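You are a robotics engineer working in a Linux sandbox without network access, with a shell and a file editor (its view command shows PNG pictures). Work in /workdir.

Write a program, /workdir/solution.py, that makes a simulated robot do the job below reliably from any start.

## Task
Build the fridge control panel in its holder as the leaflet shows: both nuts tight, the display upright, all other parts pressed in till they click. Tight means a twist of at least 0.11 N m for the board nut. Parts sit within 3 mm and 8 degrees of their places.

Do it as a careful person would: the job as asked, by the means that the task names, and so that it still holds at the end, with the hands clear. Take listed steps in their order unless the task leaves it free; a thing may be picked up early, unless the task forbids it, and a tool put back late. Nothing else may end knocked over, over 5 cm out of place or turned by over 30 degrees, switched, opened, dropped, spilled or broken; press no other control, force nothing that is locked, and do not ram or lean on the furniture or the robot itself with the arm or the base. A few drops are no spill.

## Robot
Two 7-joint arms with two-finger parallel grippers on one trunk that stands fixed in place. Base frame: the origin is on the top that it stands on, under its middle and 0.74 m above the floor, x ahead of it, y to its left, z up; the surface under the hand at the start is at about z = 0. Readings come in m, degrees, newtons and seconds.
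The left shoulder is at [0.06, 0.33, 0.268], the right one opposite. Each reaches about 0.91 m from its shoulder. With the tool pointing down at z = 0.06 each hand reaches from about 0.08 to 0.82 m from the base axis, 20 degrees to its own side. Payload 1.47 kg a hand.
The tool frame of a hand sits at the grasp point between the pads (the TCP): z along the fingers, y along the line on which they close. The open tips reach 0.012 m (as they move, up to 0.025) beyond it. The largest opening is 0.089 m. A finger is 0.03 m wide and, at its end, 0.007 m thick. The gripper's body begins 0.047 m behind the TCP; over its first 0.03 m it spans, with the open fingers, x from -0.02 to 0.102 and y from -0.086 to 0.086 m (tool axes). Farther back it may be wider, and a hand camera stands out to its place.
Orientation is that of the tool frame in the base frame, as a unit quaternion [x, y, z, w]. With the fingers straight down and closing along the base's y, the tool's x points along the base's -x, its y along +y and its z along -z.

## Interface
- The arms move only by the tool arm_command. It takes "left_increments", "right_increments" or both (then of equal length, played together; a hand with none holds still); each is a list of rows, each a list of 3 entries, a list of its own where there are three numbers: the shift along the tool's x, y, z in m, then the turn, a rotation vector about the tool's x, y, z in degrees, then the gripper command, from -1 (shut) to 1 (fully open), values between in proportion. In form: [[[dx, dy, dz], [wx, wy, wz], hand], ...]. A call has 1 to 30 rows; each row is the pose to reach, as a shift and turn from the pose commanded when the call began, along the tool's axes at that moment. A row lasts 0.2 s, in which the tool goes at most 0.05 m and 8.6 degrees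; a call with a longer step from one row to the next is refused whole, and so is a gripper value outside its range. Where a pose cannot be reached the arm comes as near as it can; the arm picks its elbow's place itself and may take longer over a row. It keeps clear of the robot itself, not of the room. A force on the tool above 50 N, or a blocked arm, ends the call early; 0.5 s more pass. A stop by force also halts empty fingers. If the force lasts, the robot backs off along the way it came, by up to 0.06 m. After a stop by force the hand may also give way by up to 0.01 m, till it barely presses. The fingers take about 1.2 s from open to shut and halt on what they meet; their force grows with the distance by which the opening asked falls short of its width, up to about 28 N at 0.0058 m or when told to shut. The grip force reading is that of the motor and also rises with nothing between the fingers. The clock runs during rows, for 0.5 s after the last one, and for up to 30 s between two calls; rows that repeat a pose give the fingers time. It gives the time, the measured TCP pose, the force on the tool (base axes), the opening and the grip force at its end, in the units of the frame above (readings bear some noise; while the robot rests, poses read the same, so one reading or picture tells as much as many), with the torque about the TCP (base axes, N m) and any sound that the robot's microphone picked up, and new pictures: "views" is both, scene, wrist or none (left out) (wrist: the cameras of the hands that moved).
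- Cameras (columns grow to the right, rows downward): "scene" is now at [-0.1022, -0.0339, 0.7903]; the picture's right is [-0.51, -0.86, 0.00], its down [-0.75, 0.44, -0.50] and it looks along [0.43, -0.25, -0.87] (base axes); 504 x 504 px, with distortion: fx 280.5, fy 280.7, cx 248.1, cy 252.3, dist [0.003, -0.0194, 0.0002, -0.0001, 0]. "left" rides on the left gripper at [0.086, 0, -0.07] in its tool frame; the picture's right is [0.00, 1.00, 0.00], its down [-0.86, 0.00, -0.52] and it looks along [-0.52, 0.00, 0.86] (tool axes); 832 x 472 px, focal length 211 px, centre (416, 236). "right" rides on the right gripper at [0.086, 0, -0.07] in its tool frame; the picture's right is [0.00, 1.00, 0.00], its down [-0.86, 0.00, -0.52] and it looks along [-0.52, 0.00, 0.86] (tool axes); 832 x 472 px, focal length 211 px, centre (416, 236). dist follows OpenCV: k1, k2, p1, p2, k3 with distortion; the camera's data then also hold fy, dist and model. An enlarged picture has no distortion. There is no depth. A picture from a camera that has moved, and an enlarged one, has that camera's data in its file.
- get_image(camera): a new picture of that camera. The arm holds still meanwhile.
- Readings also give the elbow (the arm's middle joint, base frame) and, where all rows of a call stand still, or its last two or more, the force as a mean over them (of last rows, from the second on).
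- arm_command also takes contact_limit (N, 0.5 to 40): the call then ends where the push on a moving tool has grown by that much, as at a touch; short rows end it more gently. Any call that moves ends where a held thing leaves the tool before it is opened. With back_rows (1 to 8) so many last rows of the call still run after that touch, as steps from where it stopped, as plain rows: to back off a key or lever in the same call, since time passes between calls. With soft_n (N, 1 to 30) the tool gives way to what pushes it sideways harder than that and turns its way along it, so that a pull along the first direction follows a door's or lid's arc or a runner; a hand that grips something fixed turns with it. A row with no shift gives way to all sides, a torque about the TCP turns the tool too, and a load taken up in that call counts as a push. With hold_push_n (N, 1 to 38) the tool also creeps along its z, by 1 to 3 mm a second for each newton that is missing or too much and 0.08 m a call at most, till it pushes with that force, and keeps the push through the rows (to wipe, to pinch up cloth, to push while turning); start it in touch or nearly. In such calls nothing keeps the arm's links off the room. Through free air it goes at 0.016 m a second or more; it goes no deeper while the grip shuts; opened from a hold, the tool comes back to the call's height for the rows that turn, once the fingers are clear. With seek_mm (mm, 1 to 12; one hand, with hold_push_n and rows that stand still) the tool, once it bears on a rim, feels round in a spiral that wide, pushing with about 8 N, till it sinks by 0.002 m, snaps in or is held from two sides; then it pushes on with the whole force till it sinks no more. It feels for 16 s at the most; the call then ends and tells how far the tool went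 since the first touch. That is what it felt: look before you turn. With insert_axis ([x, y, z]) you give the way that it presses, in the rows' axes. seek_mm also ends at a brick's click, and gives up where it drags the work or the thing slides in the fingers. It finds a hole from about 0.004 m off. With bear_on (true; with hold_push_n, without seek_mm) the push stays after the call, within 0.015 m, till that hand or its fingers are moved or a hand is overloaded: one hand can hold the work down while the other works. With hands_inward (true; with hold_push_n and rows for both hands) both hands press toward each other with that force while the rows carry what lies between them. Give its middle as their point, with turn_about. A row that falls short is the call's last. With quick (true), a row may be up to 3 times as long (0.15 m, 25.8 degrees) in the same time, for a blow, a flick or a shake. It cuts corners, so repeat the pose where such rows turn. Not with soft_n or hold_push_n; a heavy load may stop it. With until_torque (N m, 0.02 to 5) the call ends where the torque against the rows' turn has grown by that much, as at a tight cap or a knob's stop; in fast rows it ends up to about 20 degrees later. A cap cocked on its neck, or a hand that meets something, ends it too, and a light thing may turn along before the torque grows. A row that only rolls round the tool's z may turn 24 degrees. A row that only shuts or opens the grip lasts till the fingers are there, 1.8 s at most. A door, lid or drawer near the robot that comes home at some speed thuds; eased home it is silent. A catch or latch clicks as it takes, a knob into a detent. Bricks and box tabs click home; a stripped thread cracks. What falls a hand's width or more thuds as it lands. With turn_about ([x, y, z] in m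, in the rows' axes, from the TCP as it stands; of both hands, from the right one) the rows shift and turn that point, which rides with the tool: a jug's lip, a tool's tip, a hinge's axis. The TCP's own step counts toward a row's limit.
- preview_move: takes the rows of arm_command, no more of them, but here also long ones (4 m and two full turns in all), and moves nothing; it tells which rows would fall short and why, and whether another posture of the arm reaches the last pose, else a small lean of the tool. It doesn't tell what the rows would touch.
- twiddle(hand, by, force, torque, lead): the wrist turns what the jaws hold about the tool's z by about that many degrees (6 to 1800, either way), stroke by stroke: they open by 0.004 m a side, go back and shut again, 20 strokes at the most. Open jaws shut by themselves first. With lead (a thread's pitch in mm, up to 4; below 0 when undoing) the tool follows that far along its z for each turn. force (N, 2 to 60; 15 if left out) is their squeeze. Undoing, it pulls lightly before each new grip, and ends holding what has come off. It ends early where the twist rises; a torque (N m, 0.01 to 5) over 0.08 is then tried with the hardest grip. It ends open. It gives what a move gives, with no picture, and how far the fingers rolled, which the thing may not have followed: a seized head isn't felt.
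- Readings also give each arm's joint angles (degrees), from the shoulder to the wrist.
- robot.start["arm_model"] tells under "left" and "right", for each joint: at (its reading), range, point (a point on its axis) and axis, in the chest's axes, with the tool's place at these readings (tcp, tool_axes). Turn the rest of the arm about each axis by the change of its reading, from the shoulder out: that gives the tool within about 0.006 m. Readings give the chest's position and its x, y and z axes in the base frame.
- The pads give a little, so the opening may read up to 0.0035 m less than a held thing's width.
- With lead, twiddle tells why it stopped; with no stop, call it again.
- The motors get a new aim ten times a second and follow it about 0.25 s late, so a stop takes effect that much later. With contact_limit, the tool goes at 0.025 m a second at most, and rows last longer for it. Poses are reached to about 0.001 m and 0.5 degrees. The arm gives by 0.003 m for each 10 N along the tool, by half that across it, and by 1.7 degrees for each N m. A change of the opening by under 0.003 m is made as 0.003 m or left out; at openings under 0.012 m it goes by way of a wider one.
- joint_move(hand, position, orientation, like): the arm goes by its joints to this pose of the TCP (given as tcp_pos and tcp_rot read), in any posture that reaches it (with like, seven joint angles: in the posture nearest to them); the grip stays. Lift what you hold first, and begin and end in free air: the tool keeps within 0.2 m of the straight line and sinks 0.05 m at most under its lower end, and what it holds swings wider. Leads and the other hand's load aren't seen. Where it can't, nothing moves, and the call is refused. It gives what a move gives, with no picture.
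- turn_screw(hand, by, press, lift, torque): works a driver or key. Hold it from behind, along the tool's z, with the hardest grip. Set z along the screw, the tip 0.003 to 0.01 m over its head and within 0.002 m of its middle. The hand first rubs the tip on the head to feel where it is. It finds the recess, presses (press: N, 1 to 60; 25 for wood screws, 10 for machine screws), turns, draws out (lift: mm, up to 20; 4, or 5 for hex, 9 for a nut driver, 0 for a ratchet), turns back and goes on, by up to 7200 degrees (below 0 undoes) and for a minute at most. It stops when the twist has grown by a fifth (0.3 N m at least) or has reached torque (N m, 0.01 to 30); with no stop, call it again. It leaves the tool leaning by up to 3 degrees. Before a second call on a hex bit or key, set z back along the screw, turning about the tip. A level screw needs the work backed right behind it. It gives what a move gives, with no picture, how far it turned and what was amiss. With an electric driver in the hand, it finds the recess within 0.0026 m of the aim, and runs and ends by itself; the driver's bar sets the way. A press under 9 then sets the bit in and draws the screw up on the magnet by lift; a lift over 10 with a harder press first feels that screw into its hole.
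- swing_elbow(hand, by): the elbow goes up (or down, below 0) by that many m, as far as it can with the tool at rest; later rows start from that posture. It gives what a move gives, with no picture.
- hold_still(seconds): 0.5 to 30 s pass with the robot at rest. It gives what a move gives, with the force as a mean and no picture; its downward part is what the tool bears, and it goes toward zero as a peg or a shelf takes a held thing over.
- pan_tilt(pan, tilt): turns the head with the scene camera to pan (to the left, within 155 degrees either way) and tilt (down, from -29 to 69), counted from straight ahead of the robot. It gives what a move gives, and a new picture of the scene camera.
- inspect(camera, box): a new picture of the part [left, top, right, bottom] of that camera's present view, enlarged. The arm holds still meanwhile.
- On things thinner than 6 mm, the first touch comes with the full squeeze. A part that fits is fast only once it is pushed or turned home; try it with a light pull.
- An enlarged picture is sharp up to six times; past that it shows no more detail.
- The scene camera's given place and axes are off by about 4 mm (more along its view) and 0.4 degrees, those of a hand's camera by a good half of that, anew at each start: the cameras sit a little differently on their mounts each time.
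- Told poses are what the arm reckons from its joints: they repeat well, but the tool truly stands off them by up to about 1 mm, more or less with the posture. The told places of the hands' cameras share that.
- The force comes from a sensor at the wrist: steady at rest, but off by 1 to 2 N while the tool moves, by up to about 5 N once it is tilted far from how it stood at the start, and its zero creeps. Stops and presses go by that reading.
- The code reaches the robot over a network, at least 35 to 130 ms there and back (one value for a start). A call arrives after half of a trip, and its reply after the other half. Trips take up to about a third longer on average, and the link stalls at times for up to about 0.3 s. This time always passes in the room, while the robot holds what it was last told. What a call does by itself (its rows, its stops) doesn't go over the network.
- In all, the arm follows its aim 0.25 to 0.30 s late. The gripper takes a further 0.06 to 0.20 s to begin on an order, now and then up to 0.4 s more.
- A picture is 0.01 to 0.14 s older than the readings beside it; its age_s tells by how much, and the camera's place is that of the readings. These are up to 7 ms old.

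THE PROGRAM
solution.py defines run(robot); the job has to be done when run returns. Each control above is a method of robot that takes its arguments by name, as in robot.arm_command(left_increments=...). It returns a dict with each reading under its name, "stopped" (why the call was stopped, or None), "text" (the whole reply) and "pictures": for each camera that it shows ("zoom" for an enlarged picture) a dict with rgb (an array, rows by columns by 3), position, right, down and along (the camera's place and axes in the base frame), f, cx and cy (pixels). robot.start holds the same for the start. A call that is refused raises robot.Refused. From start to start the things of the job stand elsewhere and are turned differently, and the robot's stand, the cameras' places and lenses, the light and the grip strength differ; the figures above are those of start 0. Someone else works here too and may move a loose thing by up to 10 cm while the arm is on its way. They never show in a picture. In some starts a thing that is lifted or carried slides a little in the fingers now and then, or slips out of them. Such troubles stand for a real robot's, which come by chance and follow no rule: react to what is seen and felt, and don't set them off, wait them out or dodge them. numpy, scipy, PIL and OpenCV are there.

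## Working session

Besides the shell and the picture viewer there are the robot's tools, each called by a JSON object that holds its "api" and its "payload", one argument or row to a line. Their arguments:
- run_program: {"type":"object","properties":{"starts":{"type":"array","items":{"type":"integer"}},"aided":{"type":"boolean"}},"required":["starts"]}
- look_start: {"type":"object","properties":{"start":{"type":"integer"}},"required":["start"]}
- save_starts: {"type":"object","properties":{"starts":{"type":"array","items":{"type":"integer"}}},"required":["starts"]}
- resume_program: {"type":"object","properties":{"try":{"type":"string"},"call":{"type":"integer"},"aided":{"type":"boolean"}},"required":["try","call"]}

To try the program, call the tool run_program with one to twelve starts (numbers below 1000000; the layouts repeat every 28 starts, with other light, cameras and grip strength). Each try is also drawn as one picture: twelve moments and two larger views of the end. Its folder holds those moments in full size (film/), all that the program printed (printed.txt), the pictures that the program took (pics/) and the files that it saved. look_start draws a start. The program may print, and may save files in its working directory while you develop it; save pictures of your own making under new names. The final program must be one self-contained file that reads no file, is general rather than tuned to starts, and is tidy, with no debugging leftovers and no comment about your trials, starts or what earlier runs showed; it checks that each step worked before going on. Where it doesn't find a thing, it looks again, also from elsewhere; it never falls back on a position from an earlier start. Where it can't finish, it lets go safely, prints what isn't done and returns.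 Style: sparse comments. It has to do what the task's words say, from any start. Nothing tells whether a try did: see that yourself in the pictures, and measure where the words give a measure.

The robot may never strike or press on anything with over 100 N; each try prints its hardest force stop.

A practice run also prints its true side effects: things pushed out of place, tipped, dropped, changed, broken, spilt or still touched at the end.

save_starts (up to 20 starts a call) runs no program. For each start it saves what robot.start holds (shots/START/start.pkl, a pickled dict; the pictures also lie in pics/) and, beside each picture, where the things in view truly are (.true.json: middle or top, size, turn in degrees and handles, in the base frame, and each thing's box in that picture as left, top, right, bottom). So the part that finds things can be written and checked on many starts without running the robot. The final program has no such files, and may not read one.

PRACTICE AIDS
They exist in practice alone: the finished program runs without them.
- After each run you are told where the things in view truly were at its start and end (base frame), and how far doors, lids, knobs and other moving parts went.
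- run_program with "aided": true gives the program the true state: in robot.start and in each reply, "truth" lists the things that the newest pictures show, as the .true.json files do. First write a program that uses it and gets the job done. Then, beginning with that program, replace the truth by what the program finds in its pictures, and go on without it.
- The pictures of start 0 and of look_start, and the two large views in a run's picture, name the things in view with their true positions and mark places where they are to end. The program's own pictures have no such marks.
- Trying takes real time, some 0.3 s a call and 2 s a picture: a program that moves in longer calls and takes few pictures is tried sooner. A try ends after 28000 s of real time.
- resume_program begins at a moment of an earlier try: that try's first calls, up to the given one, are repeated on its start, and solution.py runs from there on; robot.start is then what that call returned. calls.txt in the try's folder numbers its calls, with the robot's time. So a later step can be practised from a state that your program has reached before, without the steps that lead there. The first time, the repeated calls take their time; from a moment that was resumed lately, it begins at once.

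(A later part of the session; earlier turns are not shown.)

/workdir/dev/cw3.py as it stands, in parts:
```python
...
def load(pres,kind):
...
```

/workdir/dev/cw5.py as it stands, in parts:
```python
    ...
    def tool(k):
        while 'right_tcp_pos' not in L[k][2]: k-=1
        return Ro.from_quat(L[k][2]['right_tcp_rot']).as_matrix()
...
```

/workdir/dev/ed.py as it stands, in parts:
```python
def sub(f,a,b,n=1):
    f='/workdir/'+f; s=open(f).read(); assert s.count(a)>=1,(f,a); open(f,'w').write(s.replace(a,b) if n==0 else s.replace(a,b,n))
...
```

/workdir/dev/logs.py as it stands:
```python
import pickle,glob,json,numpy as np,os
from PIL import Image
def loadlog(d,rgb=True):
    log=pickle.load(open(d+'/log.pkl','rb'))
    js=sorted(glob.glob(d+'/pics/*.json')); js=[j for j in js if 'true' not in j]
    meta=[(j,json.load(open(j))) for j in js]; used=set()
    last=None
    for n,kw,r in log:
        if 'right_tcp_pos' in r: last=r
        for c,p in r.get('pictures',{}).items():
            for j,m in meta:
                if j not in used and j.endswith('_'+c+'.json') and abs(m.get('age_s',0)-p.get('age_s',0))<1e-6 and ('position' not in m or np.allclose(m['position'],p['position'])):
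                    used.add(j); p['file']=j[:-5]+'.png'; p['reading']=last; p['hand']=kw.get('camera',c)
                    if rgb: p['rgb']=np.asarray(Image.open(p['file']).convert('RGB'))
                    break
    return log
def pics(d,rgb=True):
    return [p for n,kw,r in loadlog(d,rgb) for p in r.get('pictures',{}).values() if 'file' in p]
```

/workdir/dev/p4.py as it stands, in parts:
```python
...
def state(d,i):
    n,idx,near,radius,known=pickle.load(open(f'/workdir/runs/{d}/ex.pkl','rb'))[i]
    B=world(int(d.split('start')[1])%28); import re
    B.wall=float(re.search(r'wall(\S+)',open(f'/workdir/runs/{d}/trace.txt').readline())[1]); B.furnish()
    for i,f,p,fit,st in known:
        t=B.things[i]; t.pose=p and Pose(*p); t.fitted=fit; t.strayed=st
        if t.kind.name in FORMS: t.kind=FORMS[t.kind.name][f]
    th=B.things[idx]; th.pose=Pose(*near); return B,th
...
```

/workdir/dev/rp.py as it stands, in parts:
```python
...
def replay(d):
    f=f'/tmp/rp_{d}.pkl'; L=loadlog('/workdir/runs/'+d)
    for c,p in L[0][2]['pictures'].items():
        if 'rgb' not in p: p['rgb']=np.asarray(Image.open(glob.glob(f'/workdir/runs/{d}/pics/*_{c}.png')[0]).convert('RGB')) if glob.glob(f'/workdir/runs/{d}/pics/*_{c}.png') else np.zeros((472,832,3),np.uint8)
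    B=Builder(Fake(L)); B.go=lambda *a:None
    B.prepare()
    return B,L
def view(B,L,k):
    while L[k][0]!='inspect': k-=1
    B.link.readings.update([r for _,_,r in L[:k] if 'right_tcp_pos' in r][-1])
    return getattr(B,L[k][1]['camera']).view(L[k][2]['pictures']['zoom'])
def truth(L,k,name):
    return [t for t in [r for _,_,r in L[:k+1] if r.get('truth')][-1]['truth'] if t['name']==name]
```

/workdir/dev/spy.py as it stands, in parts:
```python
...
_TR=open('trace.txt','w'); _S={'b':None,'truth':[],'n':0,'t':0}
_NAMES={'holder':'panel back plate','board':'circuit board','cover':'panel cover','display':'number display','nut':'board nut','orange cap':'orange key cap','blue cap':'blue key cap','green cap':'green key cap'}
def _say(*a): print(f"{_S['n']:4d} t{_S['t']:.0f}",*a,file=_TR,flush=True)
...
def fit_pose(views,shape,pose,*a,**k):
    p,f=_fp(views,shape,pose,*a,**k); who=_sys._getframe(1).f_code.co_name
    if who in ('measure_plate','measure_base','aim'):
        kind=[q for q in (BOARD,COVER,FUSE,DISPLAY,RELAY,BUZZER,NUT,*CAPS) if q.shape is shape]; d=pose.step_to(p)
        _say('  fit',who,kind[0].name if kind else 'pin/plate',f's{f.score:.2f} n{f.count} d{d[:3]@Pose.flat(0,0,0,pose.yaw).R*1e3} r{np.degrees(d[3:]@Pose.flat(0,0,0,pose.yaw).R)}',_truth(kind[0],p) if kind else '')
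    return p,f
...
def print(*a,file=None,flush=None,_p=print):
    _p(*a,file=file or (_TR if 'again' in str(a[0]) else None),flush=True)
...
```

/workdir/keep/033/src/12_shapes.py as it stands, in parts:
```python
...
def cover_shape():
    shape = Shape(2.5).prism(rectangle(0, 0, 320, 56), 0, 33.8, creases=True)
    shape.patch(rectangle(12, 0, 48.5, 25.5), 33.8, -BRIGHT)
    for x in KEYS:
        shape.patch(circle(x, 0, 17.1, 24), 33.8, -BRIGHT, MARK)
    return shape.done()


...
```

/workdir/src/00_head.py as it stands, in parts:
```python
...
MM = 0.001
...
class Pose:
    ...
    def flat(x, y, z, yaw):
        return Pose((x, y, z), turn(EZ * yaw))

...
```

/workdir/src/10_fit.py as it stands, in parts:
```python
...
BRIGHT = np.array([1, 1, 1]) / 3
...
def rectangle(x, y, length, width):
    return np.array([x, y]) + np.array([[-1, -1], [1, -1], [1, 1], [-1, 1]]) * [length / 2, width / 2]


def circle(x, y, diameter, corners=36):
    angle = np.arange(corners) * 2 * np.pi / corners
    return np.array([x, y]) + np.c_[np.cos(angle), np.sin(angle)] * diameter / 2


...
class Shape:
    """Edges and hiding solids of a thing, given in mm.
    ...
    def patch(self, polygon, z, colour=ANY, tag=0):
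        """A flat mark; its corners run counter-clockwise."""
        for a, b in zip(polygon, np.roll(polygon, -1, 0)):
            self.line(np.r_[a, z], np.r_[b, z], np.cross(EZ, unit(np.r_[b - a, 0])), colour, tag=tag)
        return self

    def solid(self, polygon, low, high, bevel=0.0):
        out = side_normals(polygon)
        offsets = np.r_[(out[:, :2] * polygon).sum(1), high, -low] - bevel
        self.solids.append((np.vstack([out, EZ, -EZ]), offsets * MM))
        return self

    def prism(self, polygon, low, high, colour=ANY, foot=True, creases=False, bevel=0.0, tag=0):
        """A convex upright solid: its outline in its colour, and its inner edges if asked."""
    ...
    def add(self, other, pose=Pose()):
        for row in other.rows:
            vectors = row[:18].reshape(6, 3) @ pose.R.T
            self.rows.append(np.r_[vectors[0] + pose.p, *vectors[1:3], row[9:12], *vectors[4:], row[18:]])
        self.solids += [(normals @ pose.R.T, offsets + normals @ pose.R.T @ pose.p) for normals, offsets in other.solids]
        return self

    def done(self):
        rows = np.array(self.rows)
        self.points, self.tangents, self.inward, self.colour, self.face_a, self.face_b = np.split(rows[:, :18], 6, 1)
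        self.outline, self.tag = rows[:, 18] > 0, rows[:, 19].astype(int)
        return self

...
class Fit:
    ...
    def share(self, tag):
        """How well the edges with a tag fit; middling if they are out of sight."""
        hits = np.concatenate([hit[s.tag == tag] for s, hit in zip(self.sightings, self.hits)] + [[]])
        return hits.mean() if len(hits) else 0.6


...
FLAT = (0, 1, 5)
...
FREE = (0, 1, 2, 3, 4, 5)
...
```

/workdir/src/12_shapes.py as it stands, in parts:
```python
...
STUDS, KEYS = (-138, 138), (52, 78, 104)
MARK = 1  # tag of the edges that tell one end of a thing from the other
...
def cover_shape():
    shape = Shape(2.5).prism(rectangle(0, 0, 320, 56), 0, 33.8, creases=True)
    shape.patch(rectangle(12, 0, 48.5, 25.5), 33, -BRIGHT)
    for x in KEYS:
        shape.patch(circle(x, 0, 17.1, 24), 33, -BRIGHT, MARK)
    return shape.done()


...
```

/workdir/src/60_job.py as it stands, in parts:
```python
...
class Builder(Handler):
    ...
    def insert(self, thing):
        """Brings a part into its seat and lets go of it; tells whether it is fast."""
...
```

View /tmp/s.png

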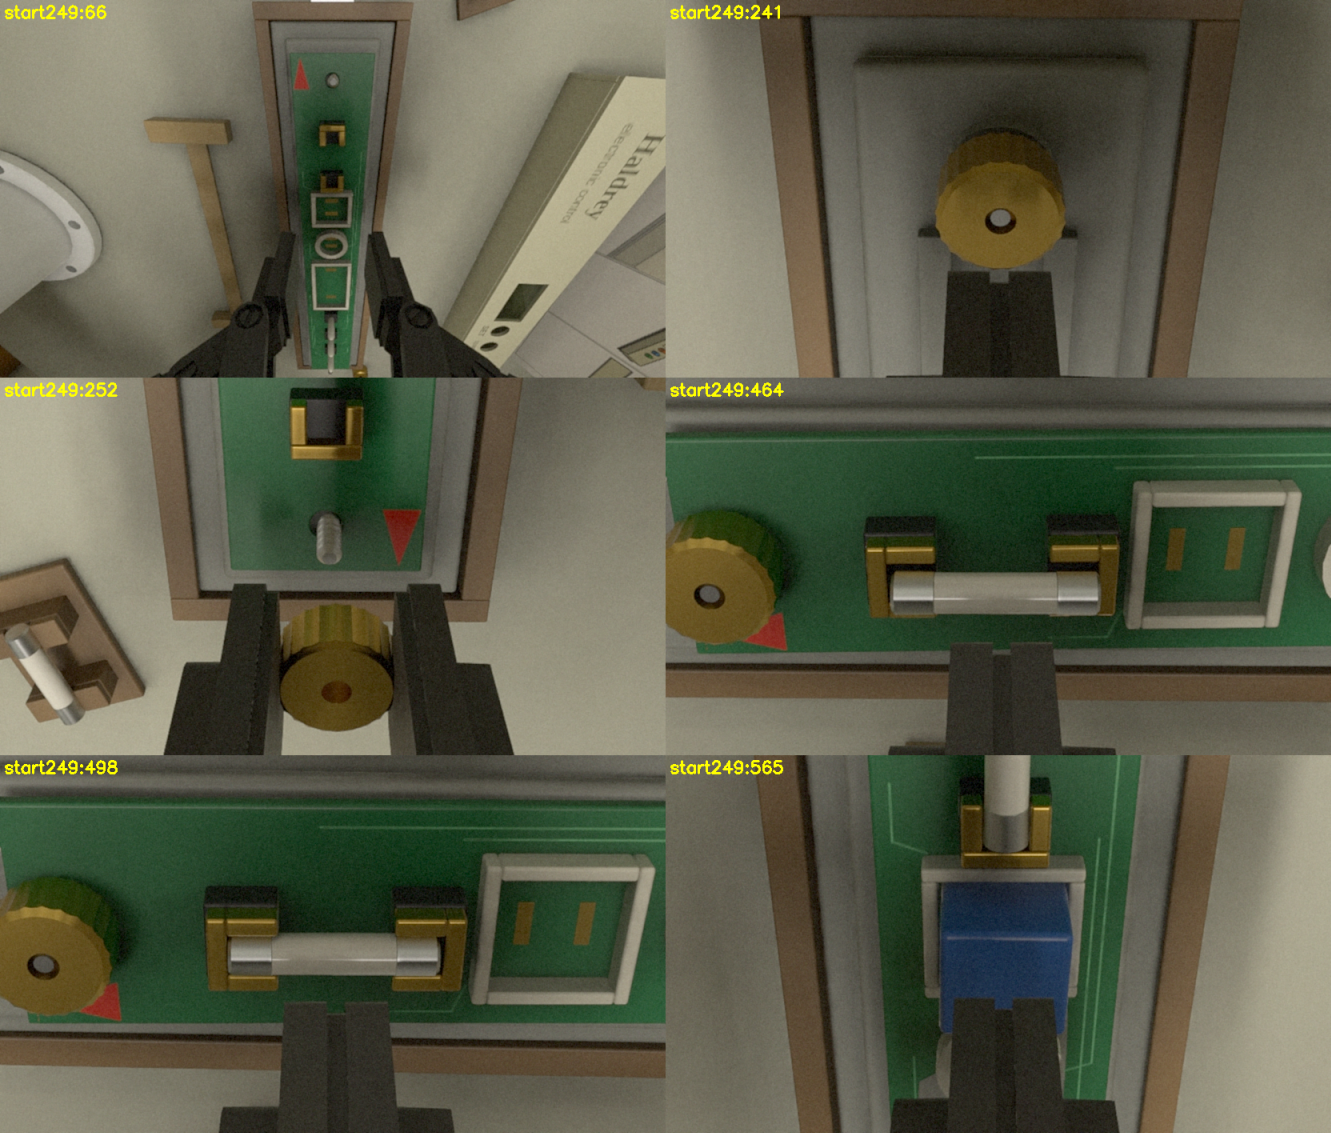

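```bash
cd /workdir && python - <<'E'
import sys; sys.path.insert(0,'dev')
from logs import *
import numpy as np
np.set_printoptions(precision=4,suppress=True,linewidth=200)
L=loadlog('/workdir/runs/035_start249',False)
for k,(n,kw,r) in enumerate(L[:243]):
    if k<199: continue
    T={t['name']:t for t in r.get('truth') or []}
    b=T.get('circuit board',{}); p=T.get('panel back plate',{})
    nut=min((t for t in r.get('truth') or [] if t['name']=='board nut'),key=lambda t:abs(t['centre'][1]+.503),default={})
    print(k,n[:4],len(kw.get('right_increments',[])),kw.get('until_torque'),b.get('centre'),b.get('foot_top_z'),p.get('foot_top_z'),nut.get('foot_top_z'),nut.get('yaw'),np.array(r.get('right_tcp_pos',[0,0,0])),r.get('right_contact_force'),r.get('right_moment',[0,0,0])[2],r.get('right_opening'),(r.get('stopped') or '')[:20])
E
```

```text
199 arm_ 5 None [0.316, -0.365, 0.039] [0.026, 0.052] [0.012, 0.039] [0.029, 0.04] 33.0 [ 0.3156 -0.5026  0.0597] [-0.1, -0.3, 0.8] 0.02 0.0192 
200 arm_ 7 0.1 [0.316, -0.365, 0.039] [0.026, 0.052] [0.012, 0.039] [0.029, 0.04] -3.0 [ 0.3158 -0.5027  0.0596] [-1.5, -0.4, 3.8] 0.04 0.0192 
201 arm_ 5 None [0.316, -0.365, 0.039] [0.026, 0.052] [0.012, 0.039] [0.029, 0.04] -4.0 [ 0.3155 -0.5029  0.0593] [-0.5, -0.6, 0.8] 0.03 0.0192 
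202 arm_ 7 0.1 [0.316, -0.365, 0.039] [0.026, 0.052] [0.012, 0.039] [0.029, 0.04] -40.0 [ 0.3155 -0.503   0.0592] [-1.5, -0.1, 3.9] 0.03 0.0192 
203 insp 0 None [0.316, -0.365, 0.039] [0.026, 0.052] [0.012, 0.039] [0.029, 0.04] -40.0 [0 0 0] None 0 None 
204 arm_ 5 None [0.316, -0.365, 0.039] [0.026, 0.052] [0.012, 0.039] [0.029, 0.04] -40.0 [ 0.3154 -0.5028  0.0589] [-0.1, -0.5, 0.7] 0.01 0.0192 
205 arm_ 7 0.1 [0.316, -0.365, 0.039] [0.026, 0.052] [0.012, 0.039] [0.029, 0.04] -76.0 [ 0.3154 -0.5029  0.0588] [-1.3, -0.2, 3.7] 0.04 0.0192 
206 arm_ 5 None [0.316, -0.365, 0.039] [0.026, 0.052] [0.012, 0.039] [0.029, 0.04] -76.0 [ 0.3154 -0.5029  0.0595] [-0.3, -0.3, 0.4] 0.04 0.0192 
207 arm_ 7 0.1 [0.316, -0.365, 0.039] [0.026, 0.052] [0.012, 0.039] [0.029, 0.04] -112.0 [ 0.3154 -0.503   0.0594] [-1.4, 0.1, 3.7] 0.03 0.0192 
208 arm_ 5 None [0.316, -0.365, 0.039] [0.026, 0.052] [0.012, 0.039] [0.029, 0.04] -112.0 [ 0.3155 -0.5029  0.0594] [0.0, -0.1, 0.8] 0.02 0.0192 
209 arm_ 7 0.1 [0.317, -0.367, 0.035] [0.017, 0.052] [0.012, 0.039] [0.029, 0.04] -98.0 [ 0.3155 -0.503   0.0594] [-0.5, -0.2, 1.2] 0.04 0.0196 stopped in row 4 (ri
210 arm_ 3 None [0.317, -0.367, 0.035] [0.017, 0.052] [0.012, 0.039] [0.029, 0.04] -98.0 [ 0.3155 -0.503   0.0594] [-0.1, -0.4, 0.7] 0.02 0.0256 
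211 arm_ 3 None [0.317, -0.367, 0.035] [0.017, 0.052] [0.012, 0.039] [0.029, 0.04] -98.0 [ 0.3146 -0.5023  0.0579] [-0.1, -0.5, 0.8] 0.01 0.0256 
212 arm_ 1 None [0.317, -0.367, 0.035] [0.017, 0.052] [0.012, 0.039] [0.029, 0.04] -98.0 [ 0.3148 -0.5035  0.0577] [0.1, -0.4, 0.8] 0.02 0.0256 
213 insp 0 None [0.317, -0.367, 0.035] [0.017, 0.052] [0.012, 0.039] [0.029, 0.04] -98.0 [0 0 0] None 0 None 
214 arm_ 5 None [0.316, -0.367, 0.035] [0.017, 0.052] [0.012, 0.039] [0.029, 0.04] -99.0 [ 0.3152 -0.5035  0.059 ] [2.1, 0.5, 0.4] 0.04 0.0196 
215 arm_ 19 0.18 [0.316, -0.367, 0.035] [0.017, 0.052] [0.012, 0.039] [0.029, 0.04] -135.0 [ 0.3147 -0.5036  0.0589] [-0.5, 0.3, 3.9] 0.17 0.0196 
216 insp 0 None [0.316, -0.367, 0.035] [0.017, 0.052] [0.012, 0.039] [0.029, 0.04] -135.0 [0 0 0] None 0 None 
217 arm_ 5 None [0.316, -0.367, 0.035] [0.017, 0.052] [0.012, 0.039] [0.029, 0.04] -135.0 [ 0.3152 -0.5035  0.0595] [2.5, 0.5, 0.6] 0.09 0.0196 
218 arm_ 7 0.1 [0.316, -0.367, 0.035] [0.017, 0.052] [0.012, 0.039] [0.029, 0.04] -140.0 [ 0.3152 -0.5037  0.0594] [0.6, -0.5, 1.1] -0.08 0.0196 stopped in row 2 (ri
219 arm_ 3 None [0.316, -0.367, 0.035] [0.017, 0.052] [0.012, 0.039] [0.029, 0.04] -140.0 [ 0.3152 -0.5038  0.0594] [-0.2, -0.5, 0.9] 0.02 0.0256 
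220 arm_ 5 None [0.316, -0.367, 0.035] [0.017, 0.052] [0.012, 0.039] [0.029, 0.04] -140.0 [ 0.315  -0.5022  0.058 ] [-0.3, -0.5, 0.8] 0.02 0.0256 
221 arm_ 1 None [0.316, -0.367, 0.035] [0.017, 0.052] [0.012, 0.039] [0.029, 0.04] -140.0 [ 0.3147 -0.5032  0.0581] [-0.2, -0.4, 0.8] 0.03 0.0256 
222 insp 0 None [0.316, -0.367, 0.035] [0.017, 0.052] [0.012, 0.039] [0.029, 0.04] -140.0 [0 0 0] None 0 None 
223 arm_ 5 None [0.316, -0.367, 0.035] [0.017, 0.052] [0.012, 0.039] [0.029, 0.04] -140.0 [ 0.315  -0.503   0.0591] [0.4, 0.0, 0.5] 0.04 0.0192 
224 arm_ 19 0.18 [0.317, -0.367, 0.035] [0.017, 0.052] [0.012, 0.039] [0.029, 0.04] -140.0 [ 0.3151 -0.5034  0.0591] [0.4, -1.2, 0.5] 0.0 0.0192 stopped in row 2 (ri
225 arm_ 3 None [0.317, -0.367, 0.035] [0.017, 0.052] [0.012, 0.039] [0.029, 0.04] -140.0 [ 0.3151 -0.5034  0.059 ] [-0.3, -0.4, 0.5] 0.01 0.0252 
226 arm_ 6 None [0.317, -0.367, 0.035] [0.017, 0.052] [0.012, 0.039] [0.029, 0.04] -140.0 [ 0.3148 -0.5033  0.0584] [-0.1, -0.4, 0.6] 0.01 0.0256 
227 insp 0 None [0.317, -0.367, 0.035] [0.017, 0.052] [0.012, 0.039] [0.029, 0.04] -140.0 [0 0 0] None 0 None 
228 arm_ 5 None [0.317, -0.367, 0.035] [0.017, 0.052] [0.012, 0.039] [0.029, 0.04] -140.0 [ 0.3152 -0.503   0.0593] [-0.2, 0.0, 0.7] 0.03 0.0192 
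229 arm_ 19 0.18 [0.317, -0.367, 0.035] [0.017, 0.052] [0.012, 0.039] [0.029, 0.04] -140.0 [ 0.3153 -0.5032  0.0593] [-0.4, -0.4, 0.9] -0.02 0.0192 stopped in row 2 (ri
230 arm_ 3 None [0.317, -0.367, 0.035] [0.017, 0.052] [0.012, 0.039] [0.029, 0.04] -140.0 [ 0.3153 -0.5032  0.0592] [-0.2, -0.6, 0.8] 0.01 0.0252 
231 arm_ 6 None [0.317, -0.367, 0.035] [0.017, 0.052] [0.012, 0.039] [0.029, 0.04] -140.0 [ 0.315  -0.5029  0.0581] [-0.1, 0.0, 0.7] 0.02 0.0252 
232 insp 0 None [0.317, -0.367, 0.035] [0.017, 0.052] [0.012, 0.039] [0.029, 0.04] -140.0 [0 0 0] None 0 None 
233 arm_ 3 None [0.317, -0.367, 0.035] [0.017, 0.052] [0.012, 0.039] [0.029, 0.04] -140.0 [ 0.3151 -0.5029  0.0581] [-0.1, -0.2, 0.7] 0.02 0.0252 
234 arm_ 4 None [0.317, -0.367, 0.035] [0.017, 0.052] [0.012, 0.039] [0.029, 0.04] -140.0 [ 0.3148 -0.5029  0.0959] [-0.1, -0.4, 0.7] 0.01 0.0252 
235 arm_ 3 None [0.317, -0.367, 0.035] [0.017, 0.052] [0.012, 0.039] [0.029, 0.04] -140.0 [ 0.3148 -0.5028  0.0958] [-0.1, -0.2, 0.6] 0.01 0.0 
236 join 0 None [0.317, -0.367, 0.035] [0.017, 0.052] [0.012, 0.039] [0.029, 0.04] -140.0 [ 0.3152 -0.5021  0.0958] [0.1, -0.2, 0.9] 0.02 0.0 
237 arm_ 1 None [0.317, -0.367, 0.035] [0.017, 0.052] [0.012, 0.039] [0.029, 0.04] -140.0 [ 0.3155 -0.5022  0.0764] [-0.3, 0.0, 0.3] 0.03 0.0 
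238 arm_ 18 None [0.317, -0.367, 0.035] [0.017, 0.052] [0.012, 0.039] [0.029, 0.04] -140.0 [ 0.3161 -0.5029  0.0645] [-0.5, 0.0, 1.5] 0.03 0.0 stopped in row 16 (r
239 arm_ 6 None [0.317, -0.367, 0.035] [0.017, 0.052] [0.012, 0.039] [0.029, 0.04] -140.0 [ 0.3163 -0.503   0.0645] [-0.1, -0.2, 0.6] 0.03 0.0 stopped in row 3 (ri
240 arm_ 4 None [0.317, -0.367, 0.035] [0.017, 0.052] [0.012, 0.039] [0.029, 0.04] -140.0 [ 0.3157 -0.5028  0.0956] [0.1, -0.2, 0.7] 0.01 0.0 
241 insp 0 None [0.317, -0.367, 0.035] [0.017, 0.052] [0.012, 0.039] [0.029, 0.04] -140.0 [0 0 0] None 0 None 
242 arm_ 3 None [0.317, -0.367, 0.035] [0.017, 0.052] [0.012, 0.039] [0.029, 0.04] -140.0 [ 0.3158 -0.5028  0.0954] [0.0, -0.4, 0.9] 0.02 0.0328 
```

```bash
cd /workdir && echo "tries with nuts done:"; grep -l "screw None" runs/*/trace.txt | wc -l; for f in runs/*/trace.txt; do n=$(grep "measure_base board" $f | grep -v "z\[0.02[56], 0.05[123]\]" | grep -c TRUE); if [ $n -gt 0 ]; then echo $f $n $(grep "measure_base board" $f | grep -v "z\[0.02[56], 0.05[123]\]" | grep TRUE | head -1 | sed 's/.*TRUE//'); fi; done
```

```text
tries with nuts done:
79
runs/034_start28/trace.txt 1 err[ -0.4 -1.2 -36. ] yaw0.0 tilt1 z[0.06, 0.089]
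runs/035_start249/trace.txt 23 err[-1. 0.4 4. ] yaw0.1 tilt2 z[0.017, 0.052]
```

```bash
cd /workdir && cat > /tmp/ny.py <<'E'
import sys,glob; sys.path.insert(0,'dev')
import pickle, numpy as np
for d in sorted(glob.glob('runs/03[1235]*')):
    try: L=pickle.load(open(d+'/log.pkl','rb'))
    except Exception as e: continue
    out=[]; prev=None; seen=set()
    for k,(n,kw,r) in enumerate(L):
        if not r.get('truth'): continue
        if 'right_tcp_pos' not in r: continue
        p=np.array(r['right_tcp_pos'])
        nut=min((t for t in r['truth'] if t['name']=='board nut'),key=lambda t:np.linalg.norm(p-t['centre']),default=None)
        b=[t for t in r['truth'] if t['name']=='circuit board']
        if nut is None or not b: continue
        if kw.get('until_torque') and r.get('stopped') and prev and nut['foot_top_z'][0]<0.0300:
            key=round(p[1],1)
            if key not in seen:
                seen.add(key); row=r['stopped'].split('row ')[1].split()[0]
                out.append(f"row{row} d{(prev[0]-nut['yaw']+180)%360-180:.0f} b{np.round((np.array(b[0]['centre'])-prev[1])*1e3).astype(int).tolist()}")
        prev=(nut['yaw'],np.array(b[0]['centre']))
    print(d[5:],' | '.join(out))
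E
python /tmp/ny.py
```

```text
031_start101 row4 d12 b[-1, 0, 0] | row7 d33 b[0, 0, 0]
031_start108 row3 d11 b[0, 0, 0] | row6 d29 b[0, 0, 0]
031_start110 row4 d15 b[0, 0, 0] | row2 d7 b[1, 0, 0]
031_start117 row5 d20 b[0, 0, 0] | row3 d11 b[0, 0, 0]
031_start122 row3 d10 b[-1, 0, 0] | row3 d11 b[0, 0, 0]
031_start123 row3 d5 b[0, 0, 0] | row4 d11 b[0, 1, 0]
031_start127 row3 d13 b[-1, 0, 0] | row6 d31 b[1, 0, 0]
031_start134 row7 d34 b[0, -1, 0] | row3 d9 b[0, 0, 0]
031_start135 row7 d33 b[-1, 0, 0] | row4 d16 b[1, 0, 0]
031_start87 row3 d6 b[-1, 0, 0] | row3 d4 b[0, 0, 0]
031_start91 row5 d15 b[0, 0, 0] | row3 d13 b[0, 0, 0]
031_start98 row6 d28 b[0, 0, 0] | row4 d15 b[0, 0, 0]
032_start113 row3 d7 b[0, 0, 0] | row7 d34 b[0, 0, 0]
032_start114 row2 d1 b[-1, 0, 0] | row3 d10 b[0, 0, 0]
032_start116 row4 d12 b[-1, 0, 0] | row7 d31 b[0, 0, 0]
032_start118 row7 d35 b[0, 0, 0] | row3 d7 b[0, 0, 0]
032_start124 row4 d16 b[0, 0, 0] | row2 d3 b[0, 0, 0]
032_start128 row6 d29 b[0, 0, 0] | row4 d19 b[0, 0, 0]
032_start129 row3 d8 b[-1, 0, 0] | row3 d8 b[0, 0, 0]
032_start130 row3 d3 b[0, 0, 0] | row5 d26 b[0, 0, 0]
032_start132 row7 d33 b[0, 0, 0] | row3 d11 b[0, 0, 0]
032_start133 row4 d16 b[0, 0, 0] | row5 d16 b[0, 0, 0]
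032_start139 row7 d30 b[0, 0, 0] | row3 d12 b[0, 0, 0]
032_start163 row3 d2 b[-1, 0, 0] | row4 d11 b[0, 0, 0]
033_start203 
033_start204 row3 d6 b[0, 0, 0] | row4 d15 b[0, 0, 0]
033_start205 row3 d5 b[0, 0, 0] | row4 d19 b[0, 0, 0]
033_start209 row4 d19 b[0, 0, 0] | row3 d7 b[0, 0, 0]
033_start210 row2 d1 b[0, 0, 0] | row3 d3 b[0, 0, 0]
033_start215 row3 d9 b[-1, 0, 0] | row3 d10 b[0, 0, 0]
033_start217 row7 d30 b[-1, 0, 0] | row4 d18 b[0, 0, 0]
033_start220 row3 d9 b[0, 0, 0] | row6 d29 b[0, 0, 0]
033_start221 row4 d14 b[0, 1, 0] | row7 d34 b[-1, -1, 0]
033_start222 row5 d15 b[1, 0, 0] | row3 d3 b[0, -1, 0]
033_start224 row7 d36 b[1, 0, 0] | row7 d35 b[-1, 0, 0]
033_start225 row3 d9 b[-1, 0, 0] | row7 d31 b[0, 0, 0]
035_start231 row4 d14 b[-1, 0, 0] | row3 d11 b[1, 1, 0]
035_start233 row3 d10 b[0, 0, 0] | row5 d20 b[0, 0, 0]
035_start237 row6 d25 b[0, 0, 0] | row3 d11 b[0, 0, 0]
035_start238 row2 d2 b[0, -1, 0] | row3 d12 b[0, 0, 0]
035_start239 row3 d7 b[0, 0, 0] | row7 d32 b[0, 0, 0]
035_start248 row3 d7 b[0, 0, 0] | row7 d34 b[0, 0, 0]
035_start249 row4 d-14 b[1, -2, -4] | row11 d0 b[1, 0, 0]
035_start250 row4 d12 b[0, 0, 0] | row3 d6 b[1, -1, 0]
035_start251 row6 d29 b[0, 0, 0] | row7 d35 b[0, 0, 0]
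035_start253 row6 d23 b[0, 0, 0] | row3 d6 b[0, 0, 0]
035_start259 row3 d11 b[0, 0, 0] | row3 d11 b[1, 0, 0]
035_start278 row4 d14 b[-1, -1, 0] | row3 d5 b[1, 0, 0]
```

```bash
cd /workdir && cat > dev/cv1.py <<'E'
# cover model variants against the truth on the pictures of run 035
from rp import *
import re
def variant(top,bevel,z):
    s=Shape(2.5).prism(rectangle(0,0,320,56),0,top,creases=True,bevel=bevel)
    s.solids=Shape().solid(rectangle(0,0,320,56),0,min(top-bevel,z)).solids
    s.patch(rectangle(12,0,48.5,25.5),z,-BRIGHT)
    for x in KEYS: s.patch(circle(x,0,17.1,24),z,-BRIGHT,MARK)
    return s.done()
V={k:variant(*k) for k in [(33.8,0,33.8),(33.8,0,33),(33.2,0,33.2),(33.8,.4,33.2)]}
R={}
for d in sorted(glob.glob('runs/035*')):
    d=d[5:]; B,L=replay(d); n=0
    for l in open(f'runs/{d}/trace.txt'):
        what='sight' if 'best sight cover' in l else 'hold' if 'measure_hold cover' in l else 'base' if 'measure_base cover' in l else None
        if not what: continue
        if what=='base':
            n+=1
            if n>4: continue
        k=int(l.split()[0]); v=view(B,L,k); t=truth(L,k,'panel cover')
        if not t or t[0]['tilt']>0: continue
        t=t[0]; true=Pose.flat(*t['centre'][:2],t['centre'][2]-.017,np.radians(t['yaw']))
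        if what=='base': true=Pose.flat(*true.p[:2],.018,true.yaw)
        if what=='sight': true=Pose.flat(*true.p[:2],0,true.yaw)
        for key,s in V.items():
            if what=='hold': p,f=fit_pose([v],s,true,FREE,(0.004,0.001,0.002,0.01,0.03,0.01),None,Pose.flat(*true.p,true.yaw),reach=np.array([2,1.2,.7,.5])*MM)
            else: p,f=fit_pose([v],s,true,FLAT,(0.003,0.003,0.005),[(3*MM,.6*MM)]*2+[(0,1)])
            R.setdefault((what,key),[]).append(np.r_[(p.p-true.p)@v.tool.R*1e3,f.score,f.share(MARK),f.count])
np.set_printoptions(precision=2)
for k in sorted(R): a=np.array(R[k]); print(k,len(a),a.mean(0),a.std(0)[:3])
E
time python dev/cv1.py
```

```text
('base', (33.2, 0, 33.2)) 8 [-0.31  0.41  0.    0.5   0.52 78.62] [0.76 0.36 0.  ]
('base', (33.8, 0, 33)) 8 [-0.35  0.4   0.    0.78  0.52 78.25] [0.8  0.55 0.  ]
('base', (33.8, 0, 33.8)) 8 [-0.08  0.4   0.    0.8   0.54 77.62] [0.61 0.52 0.  ]
('base', (33.8, 0.4, 33.2)) 8 [-0.37  0.54 -0.    0.52  0.49 78.75] [0.72 1.03 0.01]
('hold', (33.2, 0, 33.2)) 34 [  0.17   0.08  -0.36   0.85   0.92 252.85] [0.51 0.38 0.48]
('hold', (33.8, 0, 33)) 34 [ -0.73   0.07   0.21   0.83   0.9  253.12] [0.79 0.39 0.48]
('hold', (33.8, 0, 33.8)) 34 [  0.17   0.07   0.24   0.85   0.92 252.76] [0.51 0.38 0.48]
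('hold', (33.8, 0.4, 33.2)) 34 [  0.8    0.08  -1.17   0.83   0.88 262.5 ] [0.71 0.39 0.49]
('sight', (33.2, 0, 33.2)) 12 [ -0.72  -0.09   0.     0.88   0.93 384.  ] [0.91 0.37 0.  ]
('sight', (33.8, 0, 33)) 12 [ -0.73  -0.09   0.     0.87   0.93 384.  ] [0.97 0.37 0.  ]
('sight', (33.8, 0, 33.8)) 12 [ -0.38  -0.09   0.     0.87   0.9  383.75] [0.82 0.37 0.  ]
('sight', (33.8, 0.4, 33.2)) 12 [ -0.72  -0.08   0.     0.79   0.92 384.  ] [0.9  0.42 0.  ]
real	1m56.657s
user	2m23.305s
sys	0m1.602s
```

```bash
cd /workdir && python - <<'E'
import sys; sys.path.insert(0,'dev')
from ed import sub
sub('src/12_shapes.py',"rectangle(12, 0, 48.5, 25.5), 33, -BRIGHT)","rectangle(12, 0, 48.5, 25.5), 33.8, -BRIGHT)")
sub('src/12_shapes.py',"circle(x, 0, 17.1, 24), 33, -BRIGHT, MARK)","circle(x, 0, 17.1, 24), 33.8, -BRIGHT, MARK)")
E
cat dev/ed.py; cat src/15_find.py
```

```text
def sub(f,a,b,n=1):
    f='/workdir/'+f; s=open(f).read(); assert s.count(a)>=1,(f,a); open(f,'w').write(s.replace(a,b) if n==0 else s.replace(a,b,n))
def between(f,a,b,new):
    f='/workdir/'+f; s=open(f).read(); i=s.index(a); j=s.index(b,i+1) if b else len(s); open(f,'w').write(s[:i]+new+s[j:])


# ---------------------------------------------------------------- finding things on the bench

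def ground(xs, ys, z):
    return np.stack([*np.meshgrid(xs, ys, indexing='ij'), np.full((len(xs), len(ys)), z)], -1)


def bench_tint(view, wall):
    points = ground(np.arange(0.1, 0.5, 0.005), np.arange(wall + 0.03, wall + 0.65, 0.005), 0)
    return grey_tint(view.sample(view.project(points))[view.shows(points)])


def find_wall(view):
    """The y of the foot of the wall on the right: a long straight step from light to dark."""
    ys = np.arange(-0.3, -0.95, -0.002)
    points = ground(np.arange(0, 0.56, 0.01), ys, 0)
    light, seen = np.log(view.sample(view.project(points)).mean(2) + 8), view.shows(points)
    seen = seen[:, :-5] & seen[:, 5:]
    votes = (np.clip((light[:, :-5] - light[:, 5:]) / 0.2, 0, 1) * seen).sum(0)
    long = np.flatnonzero(votes > np.maximum(0.8 * seen.sum(0), 24))
    return ys[long[0]] - 0.012 if len(long) else None


def find_leaflet(views, holder):
    """The foot of the leaflet, which stands behind the holder."""
    search = [(0.021, 0.003), (0.045, 0.003), (0.14, 0.02)]
    fits = [fit_pose(views, LEAFLET, Pose.flat(holder.p[0] + x, holder.p[1] + y, 0, -np.pi / 2), spread=(0.05, 0.1, 0.2),
                     search=search, reach=(3 * MM, 2 * MM))
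            for x in (0.18, 0.22, 0.26) for y in (-0.085, 0, 0.085)]
    pose, fit = max(fits, key=lambda found: found[1].score)
    return pose if fit.score > 0.3 else None


def plan(views, xs, ys, z, measure, frame=Pose()):
    """A measure of the colours on a level plane of a frame, as a mean over the views that see each spot."""
    points = frame(ground(xs, ys, z))
    total, weights = np.zeros((2, len(xs), len(ys)), np.float32)
    for view in views:
        weight = cv2.resize(view.shows(points[::3, ::3]).astype(np.float32), (len(ys), len(xs)))
        weight /= ((points - view.camera.p) ** 2).sum(-1) ** 2
        total += weight * measure(view.sample(view.project(points)), xs[1] - xs[0])
        weights += weight
    return total / (weights + 1e-6)


def stencil(kind, yaw, cell):
    """Positive on a thing's footprint, negative round it."""
    half = np.array(kind.size[:2]) / 2
    span = int((np.hypot(*half) + 14) * MM / cell)
    local = ground(*[np.arange(-span, span + 1) * cell / MM] * 2, 0) @ turn(EZ * yaw)
    beyond = (np.abs(local[..., :2]) - half).max(-1) if kind.turns else np.linalg.norm(local, axis=-1) - half[0]
    core = (beyond < 0) & (beyond > -(kind.rim or 99))
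    ring = ((beyond > 5) & (beyond < 12)) | ((kind.rim > 0) & (beyond < -kind.rim - 6))
    return (core / core.sum() - ring / ring.sum()).astype(np.float32)


def candidates(views, kind, low, high, level):
    """Poses at which the views show a patch of the thing's colour and size, with their strength."""
    cell = (3 if kind.long else 2) * MM
    xs, ys = np.arange(low[0], high[0], cell), np.arange(low[1], high[1], cell)
    fused = plan(views, xs, ys, level + 0.012 * kind.propped + kind.height * (0.8 if kind.long else 0.5), kind.likeness)
    yaws = np.radians(np.arange(0, 180 / max(kind.turns / 2, 1), 2 if kind.long else 15) if kind.turns else [0])
    scores = np.array([cv2.filter2D(fused, -1, stencil(kind, yaw, cell), borderType=cv2.BORDER_CONSTANT) for yaw in yaws])
    best = scores.max(0)
    for _ in range(5):
        i, j = np.unravel_index(best.argmax(), best.shape)
        if best[i, j] < 0.12:
            return
        yield Pose.flat(xs[i], ys[j], level, yaws[scores[:, i, j].argmax()]), best[i, j]
        best[np.hypot(*np.meshgrid(xs - xs[i], ys - ys[j], indexing='ij')) < 0.3 * sum(kind.size[:2]) * MM + 0.008] = 0


def propped(views, kind, pose):
    """Lifts and pitches a long thing till its colour matches in all views."""
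    weights = stencil(kind, 0, 3 * MM)
    xs, used = (np.arange(len(weights)) - len(weights) // 2) * 3 * MM, weights.any(0)

    def posed(x):
        return pose @ Pose(x[:3] * 0.012, turn(EZ * x[3] * 0.07) @ turn(EY * x[4] * 0.07))

    def mismatch(x):
        return -(plan(views, xs, xs[used], kind.height, kind.likeness, posed(x)) * weights[:, used]).sum()

    simplex = np.vstack([np.zeros(5), np.eye(5)]) + [0, 0, 1, 0, 0]
    return posed(minimize(mismatch, simplex[0], method='Nelder-Mead', options={'initial_simplex': simplex, 'xatol': 0.03}).x)


def refine(views, kind, pose, slack):
    """Fits a thing that lies within slack of a pose."""
    if not kind.long:
        search = [(slack, 0.7 * MM)] * 2 + [(min(40 * slack, 0.2) * bool(kind.turns), 0.04)]
        return fit_pose(views, kind.shape, pose, spread=(2 * slack, 2 * slack, 0.2 if kind.turns else 1e-6), search=search)
    free, spread = (FREE, (0.02, 0.02, 0.01, 0.15, 0.05, 0.05)) if kind.propped else (FLAT, (0.02, 0.02, 0.05))
    spans = {0: (2 * slack, MM), 1: (slack, MM), 5: (5 * slack, 0.006)}
    return fit_pose(views, kind.shape, pose, free, spread, [spans.get(axis, (0, 1)) for axis in free], Pose.flat(*pose.p, pose.yaw),
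                    reach=np.array([2, 1.2, 0.7, 0.5]) * MM)


def fit_between_pads(view, kind, pose, along, down):
    """Fits a small thing in the grip, which may be off by so much along the pads and in height."""
    search = [(1.5 * along, 0.5 * MM), (0, 1), (1.5 * down, 0.5 * MM), (0, 1)]
    return fit_pose([view], kind.shape, pose, LEVEL, (along, 0.5 * MM, down, 0.01 if kind.turns else 1e-6), search,
                    Pose.flat(*pose.p, pose.yaw))


def lies(kind, pose):
    """The ways in which a thing may lie on a patch."""
    yaws = {1: (0, np.pi), 4: (0, 0.4, 0.8, 1.2)}.get(kind.turns, [0])
    if kind.tipping and kind.turns:
        yaws = np.radians(np.arange(0, 360 / kind.turns, 30))
    rolls = (0, 0.35, -0.35) if kind.propped else [0]
    return [pose @ Pose(R=turn(EZ * yaw) @ turn(EX * roll)) for yaw in yaws for roll in rolls]


def best_fit(views, guesses, slack):
    """The kind, pose and fit of the best of the guesses, each of which is a kind and a pose; a near tie goes to the first."""
    fits = [(kind, *refine(views, kind, pose, slack)) for kind, pose in guesses]
    merits = np.array([fit.score + 0.3 * fit.share(MARK) for *_, fit in fits])
    merits += [0.04 * (kind is fits[0][0]) + 0.04 * (abs(wrap(pose.yaw - fits[0][1].yaw)) < 0.3) for kind, pose, _ in fits]
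    return fits[merits.argmax()]


def find(views, forms, low, high, level=0.0):
    """The form and the pose of the best match for a thing in an area, and how good it is."""
    found, worth = None, 0.0
    for patch, strength in candidates(views, forms[0], low, high, level):
        if strength * 0.9 > worth:
            if forms[0].propped:
                patch = propped(views, forms[0], patch)
            kind, pose, fit = best_fit(views, [(form, pose) for form in forms for pose in lies(form, patch)], 5 * MM)
            if fit.score > 0.4 and strength * fit.score > worth:
                found, worth = (kind, pose), strength * fit.score
    return found, worth


def find_near(views, forms, near, radius, bears):
    """The form and the pose of a small thing that two close views show near a pose, at whatever height."""
    patches = [(patch, strength) for level in np.arange(0, 0.06, 0.006)
               for patch, strength in candidates(views, forms[0], near.p - radius, near.p + radius, level) if bears(patch.p)]
    found, worth = None, 0.2
    for patch, strength in [(near, 0.3)] + sorted(patches, key=lambda each: -each[1])[:24]:
        if strength * 0.9 > worth:
            kind, pose, _ = best_fit(views, [(form, pose) for form in forms for pose in lies(form, patch)], 5 * MM)
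            pose, fit = fit_pose(views, kind.shape, pose, LEVEL, (0.003, 0.003, 0.003, 0.05 if kind.turns else 1e-6))
            if fit.score > 0.55 and strength * fit.score > worth:
                found, worth = (kind, pose.shifted(-EZ * pose.p[2] * (pose.p[2] < 2.5 * MM))), strength * fit.score
    return found


class Clutter:
    """How far each spot of the bench is from anything that does not look like bare bench."""
    CELL = 3 * MM

    def __init__(self, views, low, high):
        def odd(rgb, _cell):
            light = np.log(rgb.mean(2) + 10)
            return np.clip(np.maximum(hue_of(rgb)[1] / 0.04, np.abs(light - cv2.blur(light, (7, 7))) / 0.07) - 1, 0, 1)

        self.low = np.array(low)
        share = plan(views, np.arange(low[0], high[0], self.CELL), np.arange(low[1], high[1], self.CELL), 0.004, odd)
        taken = cv2.morphologyEx((share > 0.45).astype(np.uint8), cv2.MORPH_OPEN, np.ones((2, 2)))
        self.gaps = cv2.distanceTransform(1 - taken, cv2.DIST_L2, 5) * self.CELL

    def gap(self, points):
        cells = np.clip(np.rint((points[..., :2] - self.low) / self.CELL).astype(int), 0, np.subtract(self.gaps.shape, 1))
        return self.gaps[cells[..., 0], cells[..., 1]]

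    def hides(self, _eye, points):
        return self.gap(points) == 0
```

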